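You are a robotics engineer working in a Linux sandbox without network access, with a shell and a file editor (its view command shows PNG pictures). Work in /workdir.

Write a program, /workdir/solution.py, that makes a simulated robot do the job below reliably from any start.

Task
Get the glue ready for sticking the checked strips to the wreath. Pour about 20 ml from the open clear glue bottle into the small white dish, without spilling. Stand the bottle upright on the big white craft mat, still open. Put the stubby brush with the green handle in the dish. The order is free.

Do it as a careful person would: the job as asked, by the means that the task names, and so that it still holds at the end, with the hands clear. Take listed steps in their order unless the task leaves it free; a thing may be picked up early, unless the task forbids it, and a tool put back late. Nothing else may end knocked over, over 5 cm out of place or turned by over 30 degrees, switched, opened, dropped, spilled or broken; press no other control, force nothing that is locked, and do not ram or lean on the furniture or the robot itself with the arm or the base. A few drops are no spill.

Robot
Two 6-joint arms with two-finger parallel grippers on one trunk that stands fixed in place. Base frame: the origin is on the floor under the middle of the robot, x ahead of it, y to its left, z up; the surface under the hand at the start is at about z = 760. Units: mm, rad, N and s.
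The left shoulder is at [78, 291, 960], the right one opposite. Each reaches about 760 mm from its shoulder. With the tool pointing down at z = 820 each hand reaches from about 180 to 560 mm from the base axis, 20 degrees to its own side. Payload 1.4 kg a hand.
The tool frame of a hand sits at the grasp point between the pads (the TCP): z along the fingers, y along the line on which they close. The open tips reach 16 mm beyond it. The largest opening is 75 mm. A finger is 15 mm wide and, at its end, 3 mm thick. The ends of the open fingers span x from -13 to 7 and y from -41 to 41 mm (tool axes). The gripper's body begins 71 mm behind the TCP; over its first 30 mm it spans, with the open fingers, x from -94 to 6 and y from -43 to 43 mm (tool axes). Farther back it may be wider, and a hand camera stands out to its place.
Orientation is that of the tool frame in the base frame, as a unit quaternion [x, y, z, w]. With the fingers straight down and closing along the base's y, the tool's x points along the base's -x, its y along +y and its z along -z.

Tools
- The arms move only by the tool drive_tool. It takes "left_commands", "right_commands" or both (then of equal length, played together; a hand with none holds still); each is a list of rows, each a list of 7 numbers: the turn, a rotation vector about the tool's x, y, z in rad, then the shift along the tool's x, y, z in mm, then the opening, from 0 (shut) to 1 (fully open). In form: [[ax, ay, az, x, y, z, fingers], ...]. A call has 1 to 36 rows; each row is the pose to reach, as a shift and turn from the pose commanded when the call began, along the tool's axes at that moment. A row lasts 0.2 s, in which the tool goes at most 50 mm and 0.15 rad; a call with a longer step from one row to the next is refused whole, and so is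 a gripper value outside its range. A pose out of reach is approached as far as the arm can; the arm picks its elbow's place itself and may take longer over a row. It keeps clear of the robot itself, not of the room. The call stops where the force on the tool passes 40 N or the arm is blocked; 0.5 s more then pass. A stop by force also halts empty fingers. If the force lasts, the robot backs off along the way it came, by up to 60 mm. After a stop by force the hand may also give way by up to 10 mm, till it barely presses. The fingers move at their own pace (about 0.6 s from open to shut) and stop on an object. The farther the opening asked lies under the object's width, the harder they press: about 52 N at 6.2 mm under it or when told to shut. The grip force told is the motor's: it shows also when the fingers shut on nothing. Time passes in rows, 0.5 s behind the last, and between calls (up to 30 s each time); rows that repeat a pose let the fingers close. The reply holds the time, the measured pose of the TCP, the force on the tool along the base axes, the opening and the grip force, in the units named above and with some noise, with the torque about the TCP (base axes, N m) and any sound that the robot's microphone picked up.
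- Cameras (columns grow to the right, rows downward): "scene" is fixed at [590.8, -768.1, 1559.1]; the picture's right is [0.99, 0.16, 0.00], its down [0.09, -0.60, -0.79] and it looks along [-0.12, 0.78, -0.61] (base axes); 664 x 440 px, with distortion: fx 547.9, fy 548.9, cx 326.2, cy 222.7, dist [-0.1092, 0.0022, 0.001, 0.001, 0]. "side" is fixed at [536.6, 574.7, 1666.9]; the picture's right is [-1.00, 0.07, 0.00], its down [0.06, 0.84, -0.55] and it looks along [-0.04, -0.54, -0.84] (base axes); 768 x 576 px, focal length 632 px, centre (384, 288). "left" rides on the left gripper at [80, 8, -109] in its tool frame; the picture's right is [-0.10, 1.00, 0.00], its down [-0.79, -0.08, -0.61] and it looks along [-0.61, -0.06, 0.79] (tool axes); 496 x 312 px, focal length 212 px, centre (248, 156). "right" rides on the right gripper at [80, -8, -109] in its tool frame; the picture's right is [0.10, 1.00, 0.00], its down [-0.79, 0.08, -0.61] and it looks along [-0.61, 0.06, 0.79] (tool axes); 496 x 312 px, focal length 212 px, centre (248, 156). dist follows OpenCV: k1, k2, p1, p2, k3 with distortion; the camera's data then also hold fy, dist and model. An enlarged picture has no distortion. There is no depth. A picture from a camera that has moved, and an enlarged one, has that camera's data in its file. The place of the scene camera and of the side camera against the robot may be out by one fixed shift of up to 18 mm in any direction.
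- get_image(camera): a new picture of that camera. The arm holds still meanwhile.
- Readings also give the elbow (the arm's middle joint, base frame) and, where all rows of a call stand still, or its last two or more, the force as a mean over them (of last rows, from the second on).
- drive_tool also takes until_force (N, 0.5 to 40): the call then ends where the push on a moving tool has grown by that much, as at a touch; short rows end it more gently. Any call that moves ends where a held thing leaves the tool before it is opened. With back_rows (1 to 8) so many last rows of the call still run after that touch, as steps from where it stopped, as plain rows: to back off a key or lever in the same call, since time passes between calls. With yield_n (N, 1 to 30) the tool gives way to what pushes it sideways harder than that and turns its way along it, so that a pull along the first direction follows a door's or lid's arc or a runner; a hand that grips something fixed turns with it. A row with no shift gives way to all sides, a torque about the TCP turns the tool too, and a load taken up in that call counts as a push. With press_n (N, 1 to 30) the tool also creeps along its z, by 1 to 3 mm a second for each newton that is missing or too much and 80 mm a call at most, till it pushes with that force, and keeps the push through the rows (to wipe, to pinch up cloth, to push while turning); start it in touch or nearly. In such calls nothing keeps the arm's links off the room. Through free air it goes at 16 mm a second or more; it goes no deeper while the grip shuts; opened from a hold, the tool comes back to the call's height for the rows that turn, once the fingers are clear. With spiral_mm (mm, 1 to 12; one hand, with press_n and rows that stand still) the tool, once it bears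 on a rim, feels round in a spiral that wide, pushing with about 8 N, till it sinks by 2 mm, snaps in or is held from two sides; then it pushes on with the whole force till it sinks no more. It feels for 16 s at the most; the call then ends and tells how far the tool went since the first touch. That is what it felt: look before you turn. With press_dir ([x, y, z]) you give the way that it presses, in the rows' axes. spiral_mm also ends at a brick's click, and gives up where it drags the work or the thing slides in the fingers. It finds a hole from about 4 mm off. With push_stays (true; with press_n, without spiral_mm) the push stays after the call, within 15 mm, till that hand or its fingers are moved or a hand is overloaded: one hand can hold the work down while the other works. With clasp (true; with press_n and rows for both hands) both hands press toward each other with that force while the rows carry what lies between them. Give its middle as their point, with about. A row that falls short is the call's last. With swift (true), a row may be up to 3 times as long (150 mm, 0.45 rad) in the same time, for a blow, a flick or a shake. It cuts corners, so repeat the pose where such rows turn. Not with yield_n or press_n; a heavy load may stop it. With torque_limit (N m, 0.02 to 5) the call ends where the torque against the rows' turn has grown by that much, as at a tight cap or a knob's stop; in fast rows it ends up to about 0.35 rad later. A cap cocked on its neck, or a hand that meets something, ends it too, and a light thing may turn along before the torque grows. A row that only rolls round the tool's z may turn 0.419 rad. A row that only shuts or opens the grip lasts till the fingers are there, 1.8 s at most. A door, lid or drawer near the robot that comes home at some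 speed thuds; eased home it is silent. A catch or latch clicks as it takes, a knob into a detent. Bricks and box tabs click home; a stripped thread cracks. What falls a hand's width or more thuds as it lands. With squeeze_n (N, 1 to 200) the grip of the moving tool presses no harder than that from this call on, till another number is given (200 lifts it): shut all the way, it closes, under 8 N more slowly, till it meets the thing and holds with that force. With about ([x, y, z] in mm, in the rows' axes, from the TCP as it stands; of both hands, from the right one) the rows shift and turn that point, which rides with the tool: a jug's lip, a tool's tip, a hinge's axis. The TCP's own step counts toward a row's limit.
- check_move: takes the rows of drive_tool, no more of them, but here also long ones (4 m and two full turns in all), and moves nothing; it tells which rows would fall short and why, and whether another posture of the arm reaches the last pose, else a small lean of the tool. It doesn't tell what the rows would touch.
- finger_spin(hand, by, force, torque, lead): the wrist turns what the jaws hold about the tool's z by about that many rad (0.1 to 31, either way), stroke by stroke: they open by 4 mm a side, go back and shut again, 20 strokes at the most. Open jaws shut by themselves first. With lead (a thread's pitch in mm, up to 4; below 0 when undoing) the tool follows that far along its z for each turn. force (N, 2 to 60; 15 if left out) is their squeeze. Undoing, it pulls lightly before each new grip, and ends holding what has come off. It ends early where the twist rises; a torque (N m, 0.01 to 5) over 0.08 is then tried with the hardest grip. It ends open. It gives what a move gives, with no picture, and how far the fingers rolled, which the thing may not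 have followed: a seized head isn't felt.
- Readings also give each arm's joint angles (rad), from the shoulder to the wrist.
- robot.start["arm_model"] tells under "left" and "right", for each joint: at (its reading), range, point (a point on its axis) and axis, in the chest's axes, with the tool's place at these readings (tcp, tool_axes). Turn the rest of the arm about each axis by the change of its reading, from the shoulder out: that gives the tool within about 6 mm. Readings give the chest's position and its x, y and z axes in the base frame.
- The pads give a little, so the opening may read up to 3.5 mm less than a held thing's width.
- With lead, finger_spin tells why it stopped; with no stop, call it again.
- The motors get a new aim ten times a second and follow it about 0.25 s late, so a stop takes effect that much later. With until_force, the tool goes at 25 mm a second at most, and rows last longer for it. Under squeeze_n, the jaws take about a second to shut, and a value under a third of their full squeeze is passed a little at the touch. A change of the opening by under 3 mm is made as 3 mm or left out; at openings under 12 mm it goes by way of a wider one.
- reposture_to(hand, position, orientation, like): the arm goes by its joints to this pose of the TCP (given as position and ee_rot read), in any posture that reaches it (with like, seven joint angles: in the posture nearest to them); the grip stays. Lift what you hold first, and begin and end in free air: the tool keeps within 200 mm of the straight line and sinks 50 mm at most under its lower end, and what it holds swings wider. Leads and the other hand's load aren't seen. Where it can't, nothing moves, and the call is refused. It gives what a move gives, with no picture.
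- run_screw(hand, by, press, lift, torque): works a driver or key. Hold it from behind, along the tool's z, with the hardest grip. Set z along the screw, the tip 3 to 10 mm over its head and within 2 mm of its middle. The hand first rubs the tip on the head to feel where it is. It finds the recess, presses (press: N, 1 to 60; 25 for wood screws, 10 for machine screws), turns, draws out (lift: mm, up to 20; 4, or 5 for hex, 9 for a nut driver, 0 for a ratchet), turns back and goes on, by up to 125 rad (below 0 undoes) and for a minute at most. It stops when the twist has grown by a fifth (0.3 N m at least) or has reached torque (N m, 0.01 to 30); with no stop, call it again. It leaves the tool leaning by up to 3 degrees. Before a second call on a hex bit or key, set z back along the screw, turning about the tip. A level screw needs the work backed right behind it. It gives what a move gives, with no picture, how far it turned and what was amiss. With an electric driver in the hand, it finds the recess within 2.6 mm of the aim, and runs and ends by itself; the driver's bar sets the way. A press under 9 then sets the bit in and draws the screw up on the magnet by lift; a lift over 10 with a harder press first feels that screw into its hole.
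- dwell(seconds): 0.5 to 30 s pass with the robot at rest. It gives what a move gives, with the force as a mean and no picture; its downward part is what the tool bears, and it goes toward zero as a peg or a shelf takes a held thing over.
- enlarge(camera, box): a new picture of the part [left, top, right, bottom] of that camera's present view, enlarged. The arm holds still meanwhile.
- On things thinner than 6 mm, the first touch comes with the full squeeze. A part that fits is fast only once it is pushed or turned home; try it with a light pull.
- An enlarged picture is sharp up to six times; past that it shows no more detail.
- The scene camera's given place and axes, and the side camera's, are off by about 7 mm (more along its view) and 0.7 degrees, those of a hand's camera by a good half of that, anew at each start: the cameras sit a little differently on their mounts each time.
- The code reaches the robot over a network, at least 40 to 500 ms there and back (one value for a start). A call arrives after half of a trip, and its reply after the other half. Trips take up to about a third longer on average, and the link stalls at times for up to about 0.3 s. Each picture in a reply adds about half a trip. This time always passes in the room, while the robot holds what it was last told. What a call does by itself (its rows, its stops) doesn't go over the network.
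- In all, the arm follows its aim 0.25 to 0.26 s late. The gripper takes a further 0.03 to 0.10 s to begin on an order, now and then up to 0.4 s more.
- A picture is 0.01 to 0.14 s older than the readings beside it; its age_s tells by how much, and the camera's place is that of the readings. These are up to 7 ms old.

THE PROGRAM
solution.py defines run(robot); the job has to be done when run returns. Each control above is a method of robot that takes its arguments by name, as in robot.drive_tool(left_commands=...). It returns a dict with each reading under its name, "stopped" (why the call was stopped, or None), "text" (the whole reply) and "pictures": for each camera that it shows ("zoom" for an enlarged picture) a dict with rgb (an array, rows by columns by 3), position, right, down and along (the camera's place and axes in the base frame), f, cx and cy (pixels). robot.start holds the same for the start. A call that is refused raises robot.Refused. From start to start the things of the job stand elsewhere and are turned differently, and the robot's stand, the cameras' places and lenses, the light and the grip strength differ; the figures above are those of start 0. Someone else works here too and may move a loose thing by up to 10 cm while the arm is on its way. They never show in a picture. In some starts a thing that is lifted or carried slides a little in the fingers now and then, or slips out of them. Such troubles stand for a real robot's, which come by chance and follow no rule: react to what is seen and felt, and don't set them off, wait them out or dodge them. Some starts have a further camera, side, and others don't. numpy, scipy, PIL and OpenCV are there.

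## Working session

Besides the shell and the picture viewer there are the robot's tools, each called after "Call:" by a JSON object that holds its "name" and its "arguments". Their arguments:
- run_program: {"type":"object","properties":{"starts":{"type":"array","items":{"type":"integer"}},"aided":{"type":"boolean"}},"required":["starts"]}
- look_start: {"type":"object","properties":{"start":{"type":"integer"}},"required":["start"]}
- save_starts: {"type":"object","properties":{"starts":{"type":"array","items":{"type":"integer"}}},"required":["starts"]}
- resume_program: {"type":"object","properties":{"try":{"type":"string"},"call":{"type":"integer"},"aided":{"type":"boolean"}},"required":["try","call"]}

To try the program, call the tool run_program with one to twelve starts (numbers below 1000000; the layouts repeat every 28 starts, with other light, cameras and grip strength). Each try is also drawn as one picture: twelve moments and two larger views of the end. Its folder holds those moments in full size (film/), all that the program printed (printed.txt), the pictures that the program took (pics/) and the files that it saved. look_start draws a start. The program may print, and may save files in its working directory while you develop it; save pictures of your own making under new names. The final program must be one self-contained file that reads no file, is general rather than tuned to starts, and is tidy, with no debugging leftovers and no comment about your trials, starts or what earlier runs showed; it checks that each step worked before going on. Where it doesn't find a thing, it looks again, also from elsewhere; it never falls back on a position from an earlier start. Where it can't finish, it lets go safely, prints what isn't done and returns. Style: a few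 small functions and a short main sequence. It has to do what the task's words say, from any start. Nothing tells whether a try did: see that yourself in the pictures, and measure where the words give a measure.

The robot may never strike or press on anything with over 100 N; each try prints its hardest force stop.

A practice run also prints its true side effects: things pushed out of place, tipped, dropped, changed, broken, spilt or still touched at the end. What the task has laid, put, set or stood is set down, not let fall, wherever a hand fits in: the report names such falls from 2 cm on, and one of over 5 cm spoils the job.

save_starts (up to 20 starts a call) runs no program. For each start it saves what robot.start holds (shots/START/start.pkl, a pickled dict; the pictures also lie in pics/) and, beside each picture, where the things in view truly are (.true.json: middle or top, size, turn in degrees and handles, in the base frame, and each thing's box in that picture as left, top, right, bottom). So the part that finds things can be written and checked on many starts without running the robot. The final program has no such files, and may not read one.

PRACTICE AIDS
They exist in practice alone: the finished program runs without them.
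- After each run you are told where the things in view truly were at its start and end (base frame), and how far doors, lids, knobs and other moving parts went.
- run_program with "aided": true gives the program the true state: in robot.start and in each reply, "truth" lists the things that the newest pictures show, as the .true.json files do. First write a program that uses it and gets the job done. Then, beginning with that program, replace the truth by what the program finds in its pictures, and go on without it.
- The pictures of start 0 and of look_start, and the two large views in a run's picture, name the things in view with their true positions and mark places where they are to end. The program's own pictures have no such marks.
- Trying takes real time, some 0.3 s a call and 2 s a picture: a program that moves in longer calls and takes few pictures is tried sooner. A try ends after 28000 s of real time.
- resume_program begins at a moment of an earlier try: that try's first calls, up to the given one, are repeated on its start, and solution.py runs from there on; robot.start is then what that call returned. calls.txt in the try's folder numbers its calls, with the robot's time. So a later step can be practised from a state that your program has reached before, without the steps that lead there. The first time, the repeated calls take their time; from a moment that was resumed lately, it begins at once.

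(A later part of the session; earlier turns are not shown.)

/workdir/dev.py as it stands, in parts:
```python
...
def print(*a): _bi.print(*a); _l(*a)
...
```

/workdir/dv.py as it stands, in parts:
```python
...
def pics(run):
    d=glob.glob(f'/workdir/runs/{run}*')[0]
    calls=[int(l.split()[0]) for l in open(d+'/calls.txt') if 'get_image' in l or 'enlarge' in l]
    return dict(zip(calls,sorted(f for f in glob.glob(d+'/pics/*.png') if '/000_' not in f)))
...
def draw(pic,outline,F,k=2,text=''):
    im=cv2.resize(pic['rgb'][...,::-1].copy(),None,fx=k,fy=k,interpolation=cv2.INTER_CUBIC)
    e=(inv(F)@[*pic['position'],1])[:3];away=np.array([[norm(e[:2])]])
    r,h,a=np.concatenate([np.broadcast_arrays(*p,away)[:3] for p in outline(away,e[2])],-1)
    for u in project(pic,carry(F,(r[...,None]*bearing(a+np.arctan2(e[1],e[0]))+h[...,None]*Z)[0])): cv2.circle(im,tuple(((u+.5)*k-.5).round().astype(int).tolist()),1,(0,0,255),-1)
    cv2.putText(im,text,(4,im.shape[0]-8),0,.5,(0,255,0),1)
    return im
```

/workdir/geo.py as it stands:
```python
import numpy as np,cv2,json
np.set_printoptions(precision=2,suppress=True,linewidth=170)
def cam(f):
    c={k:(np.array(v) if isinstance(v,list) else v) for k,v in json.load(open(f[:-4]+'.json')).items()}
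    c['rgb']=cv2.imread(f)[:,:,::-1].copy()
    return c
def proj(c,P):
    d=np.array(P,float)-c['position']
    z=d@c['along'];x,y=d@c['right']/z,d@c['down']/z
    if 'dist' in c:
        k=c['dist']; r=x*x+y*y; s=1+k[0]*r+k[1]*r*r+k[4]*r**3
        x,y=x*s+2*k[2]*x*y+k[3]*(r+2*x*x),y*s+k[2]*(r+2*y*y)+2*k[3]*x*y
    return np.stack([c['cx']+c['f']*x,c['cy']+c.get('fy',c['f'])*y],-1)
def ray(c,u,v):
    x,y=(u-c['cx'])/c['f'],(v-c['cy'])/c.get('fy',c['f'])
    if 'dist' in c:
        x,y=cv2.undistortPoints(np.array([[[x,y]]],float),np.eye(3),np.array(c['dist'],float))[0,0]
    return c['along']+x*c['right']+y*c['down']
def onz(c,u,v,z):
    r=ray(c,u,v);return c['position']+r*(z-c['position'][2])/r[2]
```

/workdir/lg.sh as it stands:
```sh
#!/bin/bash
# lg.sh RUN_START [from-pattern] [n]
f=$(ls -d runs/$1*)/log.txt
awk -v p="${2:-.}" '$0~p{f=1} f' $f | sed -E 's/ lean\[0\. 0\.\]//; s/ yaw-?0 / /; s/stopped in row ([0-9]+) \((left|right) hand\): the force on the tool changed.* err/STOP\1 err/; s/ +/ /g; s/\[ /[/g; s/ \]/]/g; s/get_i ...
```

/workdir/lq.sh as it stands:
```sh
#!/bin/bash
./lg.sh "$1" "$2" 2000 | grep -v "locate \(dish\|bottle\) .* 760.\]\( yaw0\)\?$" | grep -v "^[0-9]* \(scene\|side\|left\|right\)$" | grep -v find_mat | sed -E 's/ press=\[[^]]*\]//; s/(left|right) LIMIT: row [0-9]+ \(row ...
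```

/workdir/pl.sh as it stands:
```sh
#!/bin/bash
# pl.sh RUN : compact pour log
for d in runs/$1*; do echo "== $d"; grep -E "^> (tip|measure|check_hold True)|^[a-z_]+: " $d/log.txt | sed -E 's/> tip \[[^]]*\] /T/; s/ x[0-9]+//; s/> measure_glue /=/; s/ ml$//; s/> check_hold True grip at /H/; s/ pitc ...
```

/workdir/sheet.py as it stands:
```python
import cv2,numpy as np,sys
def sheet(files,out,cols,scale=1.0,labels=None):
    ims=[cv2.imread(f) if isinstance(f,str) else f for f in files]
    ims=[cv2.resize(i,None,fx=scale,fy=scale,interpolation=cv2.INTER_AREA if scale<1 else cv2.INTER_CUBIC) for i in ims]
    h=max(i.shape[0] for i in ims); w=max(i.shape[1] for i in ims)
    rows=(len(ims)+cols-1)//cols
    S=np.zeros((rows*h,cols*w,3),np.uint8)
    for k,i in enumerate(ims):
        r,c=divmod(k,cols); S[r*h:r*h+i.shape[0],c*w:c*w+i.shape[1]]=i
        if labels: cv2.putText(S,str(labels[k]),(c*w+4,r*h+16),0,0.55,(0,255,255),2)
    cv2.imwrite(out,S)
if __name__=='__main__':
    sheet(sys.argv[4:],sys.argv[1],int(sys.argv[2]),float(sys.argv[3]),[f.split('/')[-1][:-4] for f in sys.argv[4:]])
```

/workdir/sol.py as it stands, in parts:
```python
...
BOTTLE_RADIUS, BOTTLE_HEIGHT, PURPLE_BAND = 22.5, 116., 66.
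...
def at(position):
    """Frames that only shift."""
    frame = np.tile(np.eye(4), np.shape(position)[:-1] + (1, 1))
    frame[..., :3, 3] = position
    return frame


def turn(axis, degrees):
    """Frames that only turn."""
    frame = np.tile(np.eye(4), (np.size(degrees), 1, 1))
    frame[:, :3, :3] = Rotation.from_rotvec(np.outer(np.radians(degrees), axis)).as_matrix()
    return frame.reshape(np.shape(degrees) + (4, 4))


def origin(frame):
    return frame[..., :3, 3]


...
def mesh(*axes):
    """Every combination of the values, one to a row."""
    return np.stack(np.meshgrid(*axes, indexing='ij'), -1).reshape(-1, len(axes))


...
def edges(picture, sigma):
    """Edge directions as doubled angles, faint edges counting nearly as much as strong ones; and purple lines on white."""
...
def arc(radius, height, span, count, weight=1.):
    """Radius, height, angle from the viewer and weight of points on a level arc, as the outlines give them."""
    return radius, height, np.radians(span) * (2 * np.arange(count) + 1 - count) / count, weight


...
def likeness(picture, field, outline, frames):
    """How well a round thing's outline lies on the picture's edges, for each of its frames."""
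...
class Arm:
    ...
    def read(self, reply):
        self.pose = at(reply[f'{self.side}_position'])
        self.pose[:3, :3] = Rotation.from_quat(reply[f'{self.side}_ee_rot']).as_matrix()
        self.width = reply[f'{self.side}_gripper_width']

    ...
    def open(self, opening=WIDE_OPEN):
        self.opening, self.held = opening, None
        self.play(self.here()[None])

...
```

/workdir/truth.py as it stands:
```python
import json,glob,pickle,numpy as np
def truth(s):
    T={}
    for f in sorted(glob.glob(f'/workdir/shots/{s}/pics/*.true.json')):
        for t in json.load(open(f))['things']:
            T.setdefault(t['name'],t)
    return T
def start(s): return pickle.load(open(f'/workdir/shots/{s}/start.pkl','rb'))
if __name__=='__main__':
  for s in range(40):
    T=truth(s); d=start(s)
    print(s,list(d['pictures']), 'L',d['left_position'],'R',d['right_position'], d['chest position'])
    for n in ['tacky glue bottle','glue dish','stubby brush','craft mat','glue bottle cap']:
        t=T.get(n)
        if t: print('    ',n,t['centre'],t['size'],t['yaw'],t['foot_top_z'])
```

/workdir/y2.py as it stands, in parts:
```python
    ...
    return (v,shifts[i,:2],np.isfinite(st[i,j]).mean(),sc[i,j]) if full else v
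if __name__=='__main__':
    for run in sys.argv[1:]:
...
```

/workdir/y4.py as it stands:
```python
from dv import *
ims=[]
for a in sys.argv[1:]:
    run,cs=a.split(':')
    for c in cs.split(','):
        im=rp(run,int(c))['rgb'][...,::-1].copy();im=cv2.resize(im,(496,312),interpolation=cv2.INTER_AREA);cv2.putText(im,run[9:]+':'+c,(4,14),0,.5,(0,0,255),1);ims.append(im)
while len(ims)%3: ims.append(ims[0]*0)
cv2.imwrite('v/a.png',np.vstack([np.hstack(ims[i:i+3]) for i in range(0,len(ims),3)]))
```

```bash
cd /workdir && ./pl.sh 021 900; ./lq.sh 021_start34 . 40
```

```text
== runs/021_start29
H[2 -5 68]p49=0 T76=0 T79=0 T82=0 T85=3 T86=10 T87=13 T88=16 T89=20 put_brush: the brush is not where it was seen 

== runs/021_start31
pour_glue: the bottle is out of reach H[4 3 78]p18=0 T76=0 T79=0 T82=0 T85=0 T88=3 T89=9 T90=12 T92=19 

== runs/021_start34
H[-2 3 66]p50 H[-3 1 63]p52=0 T76=0 T79=0 T82=0 T85=0 T87=3 T88=8 T90=13 T90=13 T91=13 T92=13 H[-3 2 65]p48 T90=13 T92=13 T93=13 T94=14 T95=14 T96=13 T97=13 T98=13 T99=13 T100=13 T101=13 T102=13 T103=13 H[-2 0 67]p43 T101=15 T102=14 T102=15 T103=14 T104=15 T105=15 T106=14 T107=14 T108=14 T109=15 T109=14 T110=15 T111=14 pour_glue: only 15 ml came out pour_glue: the fingers missed the bottle pour_glue: the bottle is not where it was seen pour_glue: the fingers missed the bottle pour_glue: the fingers missed the bottle pour_glue: the fingers missed the bottle pour_glue: the fingers missed the bottle pour_glue: the bottle is not where it was seen stand_bottle: the bottle is not where it was seen stand_bottle: the bottle is not where it was seen stand_bottle: the bottle is not where it was seen stand_bottle: the bottle is not where it was seen stand_bottle: the bottle is not where it was seen

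== runs/021_start40
=0 T76=0 H[-1 0 69]p49 T76=0 T79=0 T81=0 T85=1 H[-4 2 68]p50 T83=2 H[-1 0 68]p50 T83=2 T85=2 T88=8 T89=17 T89=17 T90=20 

== runs/021_start41
H[-2 -1 68]p58=0 T76=0 T79=0 T82=0 T85=0 T88=3 T89=8 T91=13 T91=15 T92=19 H[0 -1 69]p58 

== runs/021_start43
H[-3 5 63]p42=0 T76=0 T79=0 T82=0 T85=2 T86=3 T88=9 T89=15 T90=19 put_brush: the right arm was held up clear_hands: the brush left the fingers 

zoom tacky glue bottle
1 enlarge side bottle[361 -59 818]/153/0 dish[392 84 775]/66/0 brush[290 -141 767]/150/0 cap[350 -280 779]/-90/0 mat[783 52 761]/-90/0
zoom tacky glue bottle
2 enlarge scene bottle[361 -59 818]/153/0 dish[392 84 775]/66/0 brush[290 -141 767]/150/0 mat[783 52 761]/-90/0
3 t6 l 21r [-11 511 978] F [0 5 2] w 74.9 err [1 1 1] 0.5d
4 t10 r 20r [-12 -513 977] F [-1 -3 1] w 74.9 err [0 -3 0] 0.3d
> plan_bottle right pitch 50 camup True None
6 t20 r 22r [280 -469 962] F [-6 2 -2] w 74.9 err [-1 3 -1] 0.7d
7 t25 r 22r [312 -53 959] F [1 -1 0] w 74.9 err [-1 -2 2] 1.0d
> locate bottle 0.65 [356.8 -36.6 768.5] lean[-1.1 -2.1] yaw-0
> offset [5.6 32.9 8.5] view 1.00
> hover bottle right 44 ease [49.2 35.5 30.9 71.2]
9 t28 r 4r [322 -19 923] F [-1 -7 0] w 74.9 err [2 -1 -1] 0.6d
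> locate bottle 0.84 [356.2 -36.2 764.9] lean[-1.2 -3.5] yaw-0
> offset [4.9 31.7 4.8] view 1.00
11 t30 r 3r [320 -16 885] F [0 0 2] w 74.9 err [1 3 4] 0.8d
> locate bottle 0.86 [353.3 -38.3 765.8] lean[-1.2 -2.1] yaw-0
> offset [2. 31.3 5.8] view 1.00
13 t32 r 1r [316 -22 878] F [0 5 0] w 74.9 err [0 -2 -4] 0.5d
14 t35 r 7r [351 -38 834] F [-1 1 2] w 74.9 err [-1 3 3] 1.2d
15 t36 r 1r [352 -40 832] F [-1 2 1] w 74.9 err [0 1 0] 1.1d
16 t38 r 1r [352 -41 830] F [-1 0 1] w 44.9 squee=25 err [0 -1 -2] 0.7d
17 right bottle[362 -59 818]/153/0
> locate bottle 0.99 [352.6 -42.2 763.3] lean[-0.7 -2.1] yaw-30
> check_hold True grip at [-2.2 3.3 66.3] pitch 50.1
18 t42 r 9r [350 -46 884] F [0 2 -3] w 44.5 err [-1 -6 -11] 1.0d
19 t45 r 11r [363 139 909] F [-7 -12 -4] w 44.5 err [-2 3 8] 0.4d
20 right bottle[369 123 891]/153/38
> locate dish 1.40 [390.6 107. 773.] lean[0.3 -1.5] yaw0
> offset [8.8 30.3 13.] view 0.75
> hover dish right 412 ease [16.9 28.9 20. 23.]
21 t47 r 1r [373 135 909] F [-2 -3 -1] w 44.5 err [2 0 0] 0.3d
22 t49 r 9r [368 135 848] F [2 4 -1] w 44.5 err [-1 -4 -10] 2.2d
23 right bottle[371 119 829]/163/63
> locate dish 1.20 [389.5 105.1 772.2] lean[-0.7 -2.5] yaw-0
> offset [7.1 27.8 12.1] view 0.75
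> locate bottle 0.93 [334.2 176.7 814.9] lean[31.4 -39.8] yaw-17
> check_hold True grip at [-3.1 1.9 63.] pitch 52.6
> gauge -0.10 0.0
> measure_glue 0.0 ml
```

```bash
cd /workdir && ./lg.sh 021_start34 "^23 right" 2000 | grep -E "right bottle|gauge|locate dish|^> tip|check_hold True" | sed -n 12,48p | cut -c1-110; grep get_image runs/021_start34/calls.txt | head -45 | awk '{printf $1" "}'
```

```text
5 8 10 12 17 20 23 26 29 32 35 38 41 44 47 50 53 56 59 62 65 68 71 74 77 80 83 86 89 92 95 98 101 104 107 110 113 116 119 122 125 128 131 142 143 
```

```bash
cd /workdir && sed -n '/^23 right/,/^68 /p' runs/021_start34/log.txt | grep -E "right|gauge|locate dish|^> tip" | cut -c1-110 | tail -42; python3 y4.py 021_start34:41,44,47,53,65,89,104,131,142
```

```text
(no output)
```

```bash
cd /workdir && head -c 300 runs/021_start34/log.txt | od -c | head -5; grep -n "right bottle\|gauge\|locate dish" runs/021_start34/log.txt | sed -n 14,60p | cut -c1-100
```

```text
0000000   z   o   o   m       t   a   c   k   y       g   l   u   e    
0000020   b   o   t   t   l   e  \n   1       e   n   l   a   r   g   e
0000040       s   i   d   e       b   o   t   t   l   e   [   3   6   1
0000060       -   5   9       8   1   8   ]   /   1   5   3   /   0    
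0000100   d   i   s   h   [   3   9   2       8   4       7   7   5   ]
82:> locate dish 1.23 [389.4 105.3 772.9] lean[1.4 -2.1] yaw0
84:> gauge -0.00 0.0
92:> locate dish 1.22 [391.3 105.2 773.9] lean[-1.8 -2.6] yaw-0
94:> gauge 0.25 3.7
102:> locate dish 1.23 [390.3 104.9 772.9] lean[-0.7 -2.3] yaw-0
104:> gauge 0.26 8.5
111:44 get_image right bottle[368 122 833]/156/60
112:> locate dish 1.23 [390.2 105.5 773.2] lean[-1.7 -3.5] yaw-0
114:> gauge 0.27 13.9
122:> locate dish 1.24 [390.9 105.3 773.5] lean[-2.1 -2.8] yaw-0
124:> gauge 0.27 13.9
132:> locate dish 1.24 [390.3 105.8 773.3] lean[-2.1 -3.8] yaw-0
134:> gauge 0.26 13.9
142:> locate dish 1.26 [391. 105.4 773.8] lean[-2.9 -3.4] yaw-0
144:> gauge 0.26 13.9
152:> locate dish 1.30 [391. 105.3 774.2] lean[-2.3 -2.8] yaw-0
154:> gauge 0.27 13.9
162:> locate dish 1.30 [391. 106.3 773.8] lean[-3. -3.9] yaw-0
164:> gauge 0.28 13.9
172:> locate dish 1.31 [390.6 105. 774.2] lean[-1.9 -3.] yaw-0
174:> gauge 0.25 13.9
182:> locate dish 1.30 [391.4 104.9 774.2] lean[-2.1 -2.5] yaw-0
184:> gauge 0.29 14.4
192:> locate dish 1.31 [390.7 104.9 773.9] lean[-1.4 -2.2] yaw-0
194:> gauge 0.27 14.4
202:> locate dish 1.28 [390.8 105.4 773.3] lean[-1.5 -3.1] yaw-0
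204:> gauge 0.29 13.9
212:> locate dish 1.29 [390.7 105.1 773.3] lean[-1.3 -2.6] yaw-0
214:> gauge 0.27 13.9
222:> locate dish 1.30 [390.7 105.7 773.8] lean[-2.5 -3.2] yaw-0
224:> gauge 0.26 13.9
232:> locate dish 1.30 [390.7 105.3 773.4] lean[-1.3 -3.5] yaw-0
234:> gauge 0.27 13.9
242:> locate dish 1.32 [390.5 105.5 773.5] lean[-2.7 -3.4] yaw-0
244:> gauge 0.27 13.3
252:> locate dish 1.30 [390.7 105.1 773.7] lean[-1.3 -2.4] yaw-0
254:> gauge 0.29 13.9
262:> locate dish 1.31 [390.5 105.4 773.3] lean[-2.5 -3.3] yaw-0
264:> gauge 0.28 13.9
272:> locate dish 1.33 [391.2 105.3 774.] lean[-2.5 -3.3] yaw-0
274:> gauge 0.28 13.9
282:> locate dish 1.27 [392.3 103. 773.7] lean[-3.3 -2.8] yaw-0
284:> gauge 0.31 15.0
292:> locate dish 1.35 [392.5 102.2 773.9] lean[-2.3 -2.3] yaw-0
294:> gauge 0.29 14.4
302:> locate dish 1.30 [393.2 99.6 773.2] lean[-1.4 -2.3] yaw-0
304:> gauge 0.29 15.0
```

View /workdir/v/a.png

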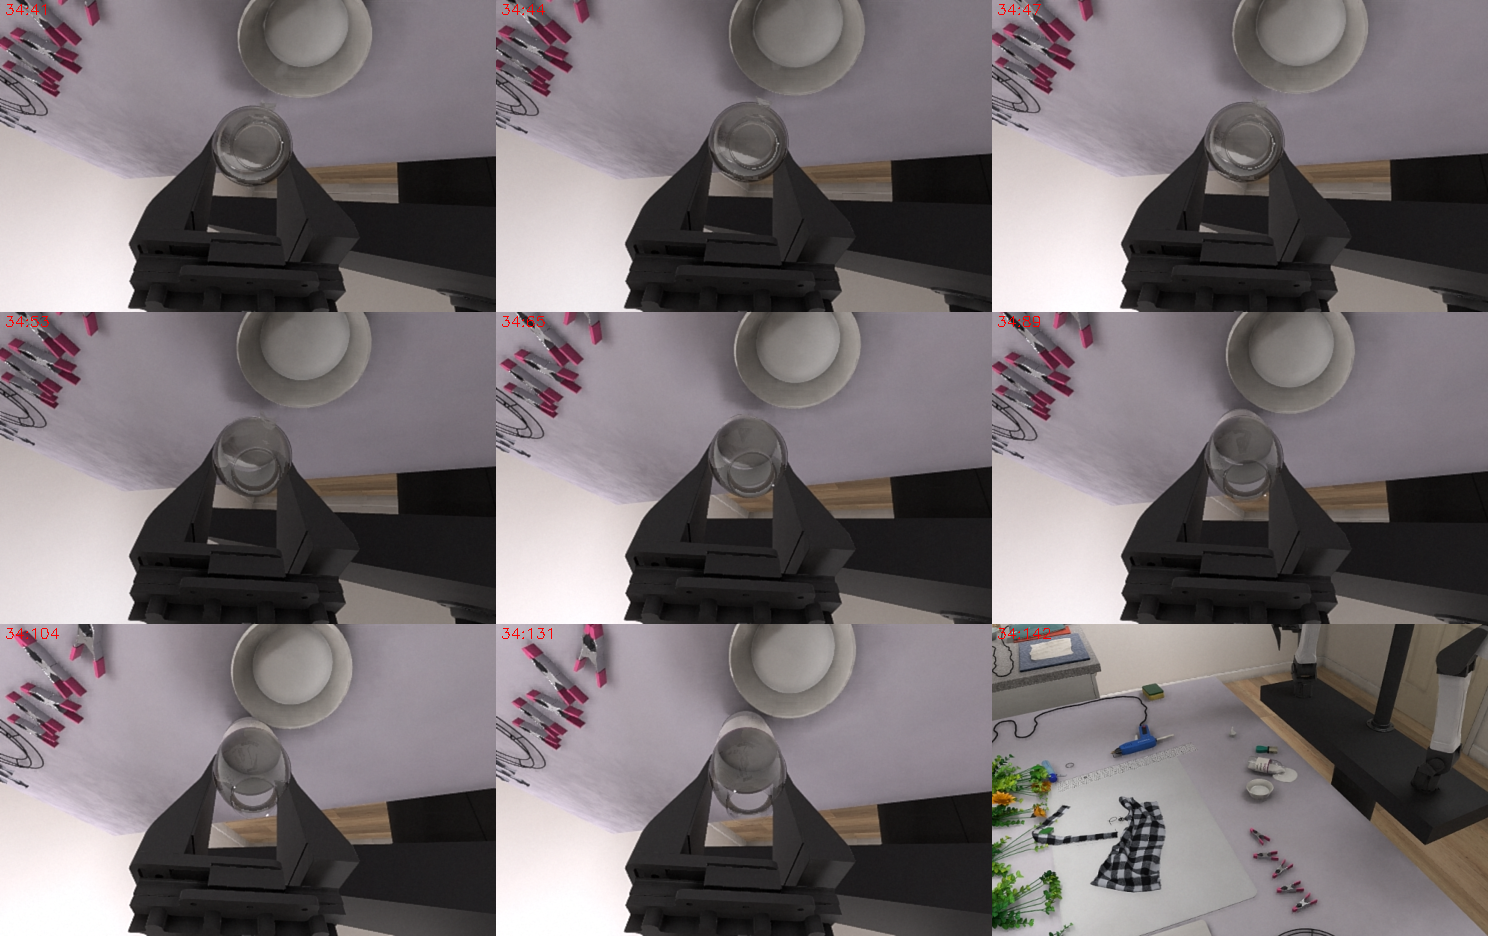

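```bash
cd /workdir && grep -E "^[0-9]+ (t[0-9]+ r|get_image right .*bottle)|locate bottle" runs/021_start34/log.txt | sed -n 18,112p | cut -c1-100 | sed 's/get_image right//; s/> locate bottle/   L/' | paste - - | cut -c1-190
```

```text
20  bottle[369 123 891]/153/38	21 t47 r 1r [373 135 909] F [-2 -3 -1] w 44.5 err [2 0 0] 0.3d
22 t49 r 9r [368 135 848] F [2 4 -1] w 44.5 err [-1 -4 -10] 2.2d	23  bottle[371 119 829]/163/63
   L 0.93 [334.2 176.7 814.9] lean[31.4 -39.8] yaw-17	24 t57 r 32r [365 140 864] F [-3 -2 -1] w 44.5 err [1 3 9] 1.0d
   L 0.93 [330.5 183. 833.4] lean[31.9 -40.7] yaw-13	27 t69 r 32r [366 139 858] F [-1 0 -1] w 44.1 err [1 1 1] 0.6d
   L 0.96 [332.2 181.1 827.6] lean[31.9 -40.9] yaw-12	30 t81 r 32r [364 136 854] F [-3 -1 -1] w 43.7 err [-1 -1 -3] 1.1d
   L 0.98 [329.8 178.7 822.4] lean[31.8 -40.2] yaw-14	33 t93 r 32r [366 137 858] F [0 1 -1] w 43.7 err [1 0 1] 1.1d
   L 0.95 [331.9 179. 826.2] lean[31.6 -40.3] yaw-14	36 t105 r 32r [364 138 859] F [2 3 0] w 43.7 err [-1 0 3] 0.7d
   L 0.98 [330.1 179.4 826.3] lean[32.2 -39.6] yaw-14	39 t118 r 32r [367 137 856] F [1 3 0] w 43.7 err [2 0 -1] 0.7d
   L 0.96 [333.4 180.2 824.5] lean[31.6 -40.5] yaw-14	42 t130 r 32r [364 137 856] F [0 0 -1] w 43.7 err [-1 0 -1] 1.2d
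44  bottle[368 122 833]/156/60	   L 0.96 [330.6 176.7 817.8] lean[31.7 -38.4] yaw-17
45 t142 r 32r [366 139 859] F [1 1 -1] w 43.7 err [2 2 3] 0.4d	   L 1.01 [335.9 181.3 820.9] lean[29.7 -39.9] yaw-17
48 t154 r 32r [363 136 854] F [1 2 1] w 43.7 err [-2 -2 -3] 1.2d	   L 0.93 [331.3 178.5 818.8] lean[30.5 -40.4] yaw-16
51 t167 r 32r [366 138 858] F [4 6 0] w 43.7 err [2 1 1] 0.8d	   L 0.69 [328.3 183.9 830.6] lean[33.7 -41.7] yaw-7
54 t179 r 32r [365 136 860] F [1 2 1] w 43.7 err [-1 0 1] 0.7d	   L 0.78 [324.3 179.5 832.] lean[35.1 -39.8] yaw-8
57 t191 r 32r [365 139 860] F [2 3 0] w 43.7 err [0 2 1] 0.8d	   L 0.79 [327.4 185.4 832.3] lean[33.3 -41.4] yaw-8
60 t203 r 32r [364 134 856] F [1 3 0] w 43.7 err [-1 -2 -3] 0.8d	   L 0.80 [323.5 179.1 829.9] lean[35. -40.3] yaw-7
63 t215 r 32r [367 137 861] F [2 2 0] w 43.7 err [1 1 2] 0.8d	   L 0.78 [326. 181.5 834.5] lean[34.9 -40.3] yaw-7
66 t227 r 32r [366 136 860] F [1 2 0] w 43.7 err [0 0 1] 0.8d	   L 0.78 [324.8 180.9 833.9] lean[35. -40.3] yaw-7
69 t239 r 32r [367 136 859] F [2 2 0] w 43.7 err [1 0 0] 1.0d	   L 0.76 [326.5 180.5 832.9] lean[34.9 -40.3] yaw-7
72 t250 r 32r [366 137 859] F [2 3 0] w 43.7 err [0 1 1] 0.5d	   L 0.77 [325.4 182. 832.2] lean[34.8 -40.4] yaw-7
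75 t262 r 32r [365 136 859] F [1 2 0] w 43.7 err [-1 -1 1] 0.8d	   L 0.78 [324.3 180.8 832.5] lean[34.9 -40.3] yaw-7
78 t274 r 32r [366 136 856] F [4 6 0] w 43.7 err [1 -1 -2] 0.7d	   L 0.65 [327.9 182.2 830.6] lean[33.5 -41.7] yaw-7
81 t286 r 32r [364 137 858] F [2 5 -1] w 43.7 err [-1 1 0] 0.9d	   L 0.65 [326.5 181. 830.2] lean[33.8 -40.6] yaw-10
84 t298 r 32r [366 136 862] F [0 1 1] w 43.7 err [1 0 3] 0.4d	   L 0.71 [328.5 183.6 836.1] lean[33.2 -41.8] yaw-7
87 t310 r 32r [366 136 855] F [1 0 1] w 43.7 err [0 0 -4] 0.9d	   L 0.68 [327.7 183.1 829.1] lean[33.7 -41.5] yaw-8
90 t322 r 32r [364 137 860] F [-1 1 1] w 43.7 err [-2 1 1] 0.8d	   L 0.65 [324.6 186.1 834.8] lean[34.2 -41.7] yaw-5
93 t333 r 32r [367 132 854] F [3 6 0] w 43.7 err [1 -1 -4] 0.8d	   L 0.75 [327.5 176.2 826.3] lean[34.2 -39.7] yaw-11
96 t346 r 32r [367 132 861] F [1 2 1] w 43.7 err [0 1 3] 0.8d	   L 0.82 [327.4 176.7 833.1] lean[34.1 -39.7] yaw-10
99 t358 r 32r [368 129 858] F [-4 -5 -1] w 43.7 err [0 -2 0] 0.6d	   L 0.82 [328.8 173.1 829.5] lean[33.9 -39.8] yaw-11
102 t370 r 32r [369 127 855] F [1 2 0] w 43.7 err [0 0 -2] 0.9d	   L 0.81 [329.5 171.6 826.9] lean[34.1 -39.7] yaw-11
105 t382 r 32r [370 126 858] F [4 6 -1] w 43.7 err [0 1 0] 0.7d	   L 0.81 [330.2 170.2 829.6] lean[34. -39.6] yaw-11
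108 t394 r 32r [370 127 861] F [-2 -1 -1] w 43.7 err [0 2 3] 0.6d	   L 0.83 [330.8 172.2 833.] lean[34. -39.9] yaw-10
111 t405 r 32r [371 123 852] F [4 6 0] w 43.7 err [0 -2 -5] 0.8d	   L 0.78 [330.9 167.3 824.9] lean[34.1 -39.8] yaw-10
114 t417 r 32r [372 122 861] F [1 1 0] w 43.7 err [-1 0 4] 0.7d	116  bottle[379 105 834]/144/34
   L 0.82 [332.3 166.3 832.9] lean[33.9 -39.7] yaw-11	117 t429 r 32r [375 122 858] F [0 1 0] w 43.7 err [2 0 1] 0.7d
   L 0.80 [336. 166.1 830.2] lean[34. -39.8] yaw-10	120 t441 r 32r [374 121 857] F [3 3 0] w 43.7 err [0 0 0] 0.6d
   L 0.75 [335.1 166.1 829.] lean[33.8 -40.1] yaw-10	123 t452 r 32r [376 119 856] F [2 3 0] w 43.7 err [0 0 -1] 0.8d
   L 0.75 [335.7 164.5 828.8] lean[34.2 -39.9] yaw-10	126 t464 r 32r [378 118 860] F [4 6 0] w 43.7 err [1 1 3] 0.5d
   L 0.79 [338. 162.2 831.2] lean[34.1 -40.] yaw-10	129 t476 r 32r [377 114 857] F [1 4 0] w 43.7 err [-2 0 0] 0.4d
   L 0.78 [338.1 158.6 830.8] lean[34.1 -40.] yaw-10	132 t483 r 9r [388 104 906] F [-2 -7 -3] w 43.7 err [0 -1 -3] 0.9d
133 t484 r 3r [389 103 946] F [-4 -8 -4] w 43.7 err [1 0 -1] 1.1d	134 t487 r 10r [348 -38 889] F [1 2 0] w 43.7 err [-2 1 -7] 1.9d
135 t489 r 4r [350 -38 865] F [-1 -2 1] w 43.7 err [1 1 6] 1.8d	136 t493 r 18r [352 -38 830] F [-2 0 3] w 43.7 press=3 press=[-0.7297878676774232, -0.01682719447060
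137 t497 r 18r [354 -38 828] F [-2 -1 5] w 43.7 press=3 press=[-0.7297878676774232, -0.0168271944706	138 t498 r 1r [354 -37 824] F [-1 0 3] w 74.5 err [0 1 -4] 1.5d
139 t501 r 10r [353 -41 925] F [1 -1 -2] w 74.5 err [-1 -4 -15] 1.3d	140 t506 r 22r [309 -496 962] F [4 -2 1] w 74.5 err [1 -1 3] 0.7d
141 t512 r 22r [-15 -511 979] F [0 -3 1] w 74.5 err [-3 -1 2] 0.6d	   L 0.42 [454. 124. 760.] yaw0
   L 0.44 [614. -448. 760.] yaw0	   L 0.33 [798. 388. 760.] yaw0
   L 0.46 [386. 112. 760.] yaw0	   L 0.51 [386. 88. 760.] yaw0
151 t544 r 11r [254 -544 1054] F [-4 5 -5] w 74.5 err [-2 2 -1] 0.5d	
```

```bash
cd /workdir && cat > z1.py <<'EOF'
from dv import *
run=sys.argv[1];cs=list(range(int(sys.argv[2]),int(sys.argv[3])+1,3));P=pics(run);ims=[]
for c in cs:
    im=cv2.imread(P[c])[85:205,200:305];im=cv2.resize(im,None,fx=1.5,fy=1.5,interpolation=cv2.INTER_CUBIC);im=np.clip(im*1.6,0,255).astype(np.uint8)
    cv2.putText(im,str(c),(2,12),0,.45,(0,0,255),1);ims.append(im)
while len(ims)%10: ims.append(ims[0]*0)
cv2.imwrite('v/a.png',np.vstack([np.hstack(ims[i:i+10]) for i in range(0,len(ims),10)]))
EOF
python3 z1.py 021_start34 23 131
```

```text
(no output)
```

View /workdir/v/a.png

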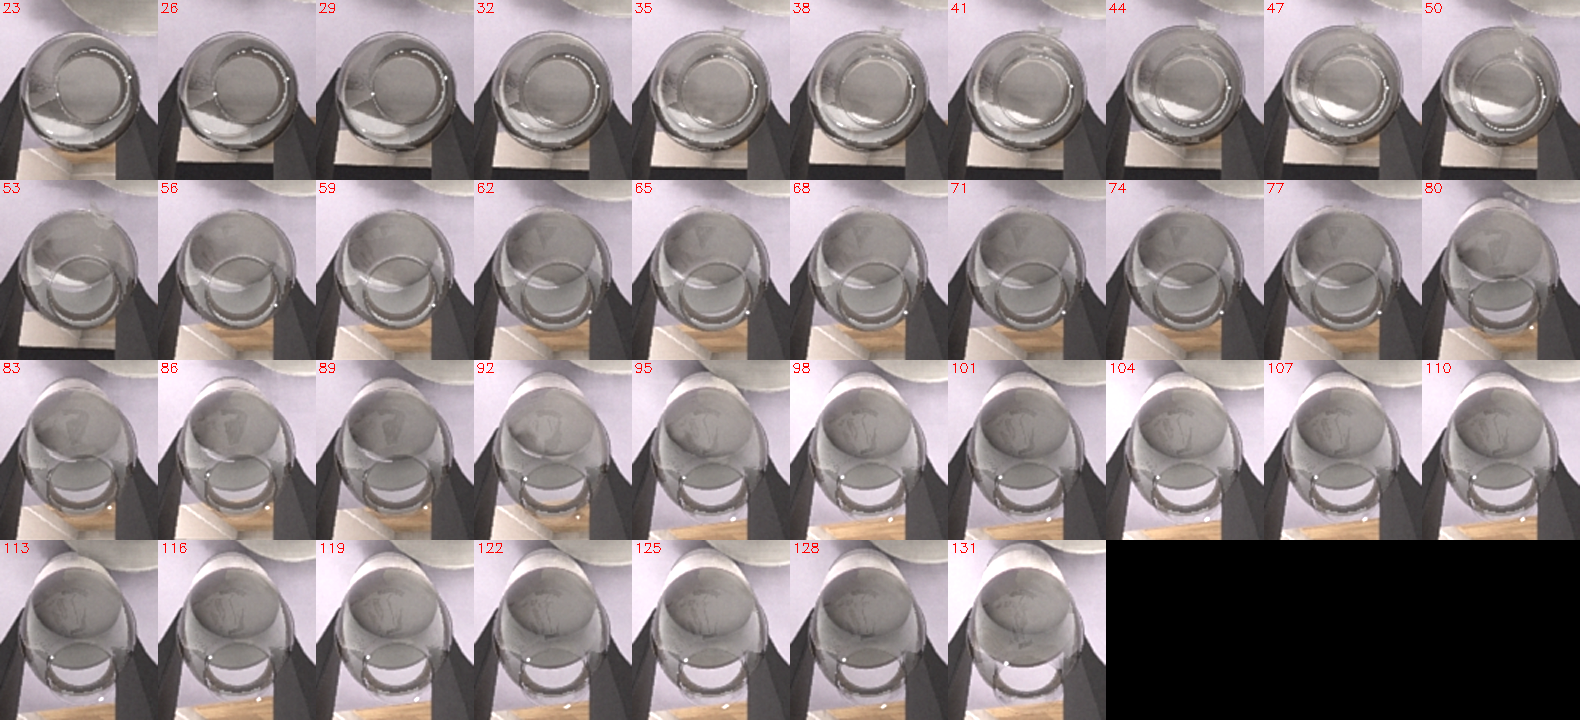

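```bash
cd /workdir && cat > z2.py <<'EOF'
from dv import *
import re,json
def seq(run):
    d=glob.glob(f'runs/{run}*')[0];L=open(d+'/log.txt').read().split('\n');P=pics(run);out=[];last=None;pitch=None
    for l in L:
        m=re.match(r'> plan_bottle (\w+) pitch (\d+) camup (\w+)',l)
        if m: side,pitch,up=m[1],int(m[2]),m[3]=='True';new=True
        m=re.match(r'(\d+) get_image (left|right)(.*)',l)
        if m: last=int(m[1]);tr=re.search(r'bottle\[.*?\]/-?\d+/(\d+)',m[3]);tr=tr and int(tr[1])
        if l.startswith('> check_hold'): out.append((last,side,pitch,up,new,tr));new=False
    return d,P,out
def local(pic,side):
    # camera in tool frame from the nominal mounting
    return pic
class A: pass
def toolcam(d,side):
    import pickle
    j=cam(f'{d}/pics/000_{side}.png');return j
def top_outline(away,above):
    def brim(angle, weight=1., beyond=0):
        lean, leans = np.arctan2(22 - away * np.cos(angle), above - 90), [-.01, .01, .22, .26, .32, .7, .8]
        return (np.interp(lean, leans, [22, 22.5, 22.5, 19.6, 18.6, 18, 12]) + beyond,
                np.interp(lean, leans, [1.5, 82, 82, 94, 97, 98, 104.5]), angle, weight)
    around = np.arange(28) * np.pi / 14
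    return [brim(around, 2), brim(around[::2], -1.3, 1.9), brim(around[1::2], -1.3, 3.1),
                arc(10.2, BOTTLE_HEIGHT, 180, 20, 1.5), arc(9.2, 106, 180, 10)]
def toolpose(pic,side):
    s=1 if side=='left' else -1
    r=np.array([-.1*s,1,0]);dn=np.array([-.79,-.08*s,-.61]);al=np.array([-.61,-.06*s,.79])
    M=np.c_[r,dn,al];u,_,v=np.linalg.svd(M);M=u@v
    R=np.c_[pic['right'],pic['down'],pic['along']]@M.T
    T=np.eye(4);T[:3,:3]=R;T[:3,3]=pic['position']-R@[80,8*s,-109];return T
def track(pic,T,hold,outline,span):
    steps=mesh(np.arange(-4.5,5,1.5),np.arange(-3,4,1.5),np.arange(-6,7,2),np.arange(-span,span+1,1.5))
    pivot=at(origin(hold))
    def holds(s): return at(s[:,:3])@pivot@turn(Y,s[:,3])@inv(pivot)@hold
    for width,k in (1.6,1),(1.1,.4),(1,.15):
        H=holds(steps);f=likeness(pic,edges(pic,width),outline,T@inv(H))-(steps/[6,6,9,30])**2@[.1,.05,.1,.05]
        b=steps[f.argmax()];steps=b+k*mesh(*[np.arange(-3,4)*.5]*4)*[1,1,1.5,1.5]
    return H[f.argmax()],f.max(),b
if __name__=='__main__':
  for run in sys.argv[1:]:
    d,P,S=seq(run);print('==',run);t=time.time();o=[]
    for c,side,pitch,up,new,tr in S[:38]:
        if not up: continue
        if new: hold=at(66*Z)@turn(Y,90+pitch)@turn(Z,180)
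        pic=cam(P[c]);T=toolpose(pic,side)
        hold,f,b=track(pic,T,hold,top_outline,15)
        p=np.degrees(np.arctan2(-hold[2,2],hold[0,2]));q=origin(hold)
        o.append(f"{c}:{p:.1f}({q[0]:.0f},{q[1]:.0f},{q[2]:.0f}){f:.2f}"+(f"[t{np.degrees(np.arccos((T@inv(hold))[2,2])):.0f}/{tr}]" if tr is not None else ''))
    print(' '.join(o),f'{(time.time()-t)/max(len(o),1):.1f}s')
EOF
python3 z2.py 021_start34 021_start40 021_start41 021_start43 021_start29 021_start31
```

```text
== 021_start34
17:49.2(-1,3,66)0.92[t2/0] 23:53.0(-2,1,64)0.94[t62/63] 26:53.3(-3,2,64)0.93 29:53.0(-3,1,63)0.94 32:54.0(-3,1,64)0.98 35:54.0(-3,1,64)0.93 38:54.0(-3,1,65)0.96 41:55.0(-3,1,65)0.94 44:58.4(-6,1,65)0.96[t60/60] 47:58.1(-6,1,66)1.02 50:57.4(-6,1,65)0.94 53:65.6(-7,1,68)0.91 56:65.6(-7,1,68)0.91 59:65.9(-7,1,68)0.89 62:67.4(-7,1,68)0.78 65:66.7(-6,1,69)0.80 68:67.0(-6,1,69)0.80 71:66.7(-6,1,69)0.79 74:66.7(-6,1,69)0.77 77:67.0(-6,1,69)0.81 80:71.4(-7,1,70)0.72 83:72.2(-7,1,71)0.73 86:72.2(-7,1,71)0.67 89:72.5(-7,1,71)0.71 92:75.0(-7,1,72)0.69 95:74.0(-8,1,70)0.71 98:75.0(-6,0,72)0.68 101:75.0(-6,0,73)0.69 104:75.0(-6,0,73)0.72 107:75.0(-6,0,73)0.70 110:75.0(-6,0,73)0.70 113:74.8(-6,0,72)0.70 116:75.0(-6,0,73)0.70[t36/34] 119:75.0(-6,1,72)0.71 122:76.5(-7,0,72)0.65 125:76.9(-7,0,72)0.67 128:76.5(-7,0,71)0.66 131:68.6(-6,0,68)0.65 0.3s
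== 021_start40
18:49.2(-2,0,69)0.89[t1/0] 26:48.9(-1,-0,69)0.88[t64/65] 29:49.2(-1,-0,70)0.88 32:49.2(-1,0,70)0.88 35:51.5(-3,-0,69)0.86 38:51.5(-3,-0,69)0.86 41:51.5(-3,-0,68)0.87 44:51.5(-3,-0,69)0.86 47:51.5(-3,-0,69)0.85 50:51.5(-3,-0,68)0.86 53:51.5(-2,-1,68)0.84 56:53.7(-3,-0,67)0.86 59:53.7(-3,-0,67)0.90 62:51.5(-2,-0,68)0.91 65:51.5(-2,-0,68)0.99[t1/1] 0.3s
== 021_start41
16:55.5(-1,-3,69)0.85[t3/0] 22:58.5(-1,-3,70)0.93[t63/63] 25:58.5(-1,-3,70)0.93 28:57.9(-1,-3,69)0.93 31:58.1(-1,-3,70)0.94 34:58.1(-1,-3,70)0.95 37:59.2(-1,-3,71)0.91 40:58.0(-1,-3,71)0.94 43:58.3(-1,-3,71)0.96 46:58.3(-1,-3,71)0.95 49:58.3(-1,-3,71)0.93 54:58.3(-1,-3,70)0.95[t1/4] 0.3s
== 021_start43
18:43.0(-3,4,63)0.88[t1/0] 24:45.6(-4,4,63)0.94[t63/64] 27:45.2(-4,4,63)0.95 30:45.2(-4,4,63)0.92 33:45.2(-4,4,63)0.95 36:45.2(-4,3,64)0.86 39:45.2(-4,4,64)0.84 42:45.2(-4,4,64)0.89 45:45.2(-4,4,64)0.88 48:45.2(-4,4,64)0.86 51:44.9(-4,4,64)0.90[t2/1] 0.3s
== 021_start29
16:54.0(2,-5,65)0.68[t4/0] 24:50.0(3,-6,66)0.94[t64/64] 27:51.0(3,-6,66)0.91 30:51.0(3,-6,67)0.91 33:50.8(3,-6,67)0.93 36:50.3(3,-6,66)0.87 39:51.0(3,-6,66)0.89 42:51.8(3,-6,66)0.88 45:52.1(2,-6,66)0.87 48:52.7(2,-6,66)0.91 53:52.0(2,-6,67)1.02[t1/2] 0.3s
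== 021_start31
46:51.0(-3,0,68)0.91[t1/0] 52:56.3(-4,0,66)0.90[t59/62] 55:56.0(-4,1,66)0.90 58:55.5(-4,0,66)0.91 61:56.3(-4,0,67)0.95 64:56.3(-4,0,67)0.95 67:55.5(-4,0,67)0.92 70:55.7(-4,0,66)0.91 73:54.8(-4,0,66)0.93 76:53.9(-4,0,66)0.91 81:53.0(-4,0,66)1.01[t1/3] 0.3s
```

```bash
cd /workdir && python3 y4.py 021_start41:46 021_start43:45 021_start31:76 && ./lg.sh 021_start43 "bottle_is_on_mat" 300 | grep -B14 -A10 "held up" | cut -c1-130; ./lq.sh 021_start31 . 200 | grep -B12 -A4 "out of reach" | cut -c1-130
```

```text
65 t196 r 7r [298 -209 832] F [2 -1 1] w 49.5 err [3 0 3] 0.8d
66 right
> find_brush 0.92 [293.7 -209.4 766.] yaw-170
> offset [1.9 19.9 6.] view 1.00
67 t198 r 2r [298 -208 811] F [0 -2 2] w 49.5 err [1 1 -1] 0.7d
68 t202 r 18r [299 -208 776] F [0 -1 4] w 49.5 press=3 press=[-0.08715574274765821, -1.068604626600584e-17, 0.9961946980917459] er
69 t206 r 18r [299 -208 776] F [-1 0 6] w 49.5 press=3 press=[-0.08715574274765821, -1.068604626600584e-17, 0.9961946980917459] er
70 right
> find_brush 0.95 [296. -206.6 760.] yaw-168
> offset [4.2 22.7 -0.] view 1.00
71 t208 r 1r [299 -207 776] F [-2 0 5] w 49.5 err [-1 -1 0] 0.8d
72 t212 r 12r [299 -208 776] F [1 0 6] w 28.5 press=3 press=[-0.08715574274765822, -8.988146615127886e-18, 0.996194698091746] sque
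73 t214 r 8r [294 -210 823] F [-1 -1 -3] w 28.5 err [-6 -2 -12] 0.8d
74 t218 r 15r [390 -29 893] F [0 0 0] w 8.2 stopped in row 9 (right hand): the held thing left the tool; the commanded pose is now
put_brush: the right arm was held up
75 t220 r 9r [302 -207 843] F [0 1 1] w 0.4 err [3 1 2] 0.6d
clear_hands: the brush left the fingers
76 t222 r 1r [301 -208 842] F [-2 0 1] w 49.9 err [-1 -1 -1] 0.4d
77 t224 r 9r [299 -209 935] F [0 0 -2] w 49.9 err [-2 -1 -5] 1.0d
78 t229 r 21r [-13 -509 981] F [0 -4 3] w 49.9 err [-1 2 4] 0.2d
79 scene brush[407 34 767]/80/0
> find_brush 0.99 [401. 0.2 760.] yaw80
> locate dish 1.10 [378. 112. 760.] yaw0
> locate bottle 0.91 [642. -160. 760.] yaw0
80 t238 l 18r [324 495 970] F [-5 -4 -2] w 49.9 err [-1 -2 -1] 0.5d
zoom tacky glue bottle
1 enlarge side bottle[730 -48 818]/-96/0 dish[438 -5 775]/-127/0 brush[579 -220 767]/18/0 mat[764 273 761]/-45/0
zoom tacky glue bottle
2 enlarge scene bottle[730 -48 818]/-96/0 dish[438 -5 775]/-127/0 brush[579 -220 767]/18/0 mat[764 273 761]/-45/0
3 t5 l 20r [-11 514 979] F [0 5 3] w 75.0 err [1 4 2] 0.5d
4 t10 r 21r [-12 -513 977] F [0 -4 3] w 75.0 err [0 -3 0] 0.3d
> plan_bottle right pitch 26 camup False [[320. 148. 760.]]
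6 t20 r 14r [411 -550 980] F [-6 4 -3] w 75.0 err [-4 4 0] 0.7d
7 t24 r 14r [609 -122 970] F [-1 0 0] w 75.0 err [2 -3 1] 0.5d
8 right cap[693 -269 779]/-45/0
> locate bottle 0.80 [747. -46.9 761.9] lean[-1.6 2.] yaw0
> offset [15.2 15.4 1.8] view 1.00
pour_glue: the bottle is out of reach
9 t28 r 14r [415 -556 976] F [5 -3 0] w 75.0 err [4 1 -5] 0.5d
10 t32 r 14r [-14 -514 981] F [0 0 0] w 75.0 err [-2 -4 4] 0.5d
> plan_bottle right pitch 20 camup False [[292. 176. 760.]]
12 t41 r 14r [408 -550 966] F [-1 1 -1] w 75.0 err [-3 7 -1] 0.7d
```

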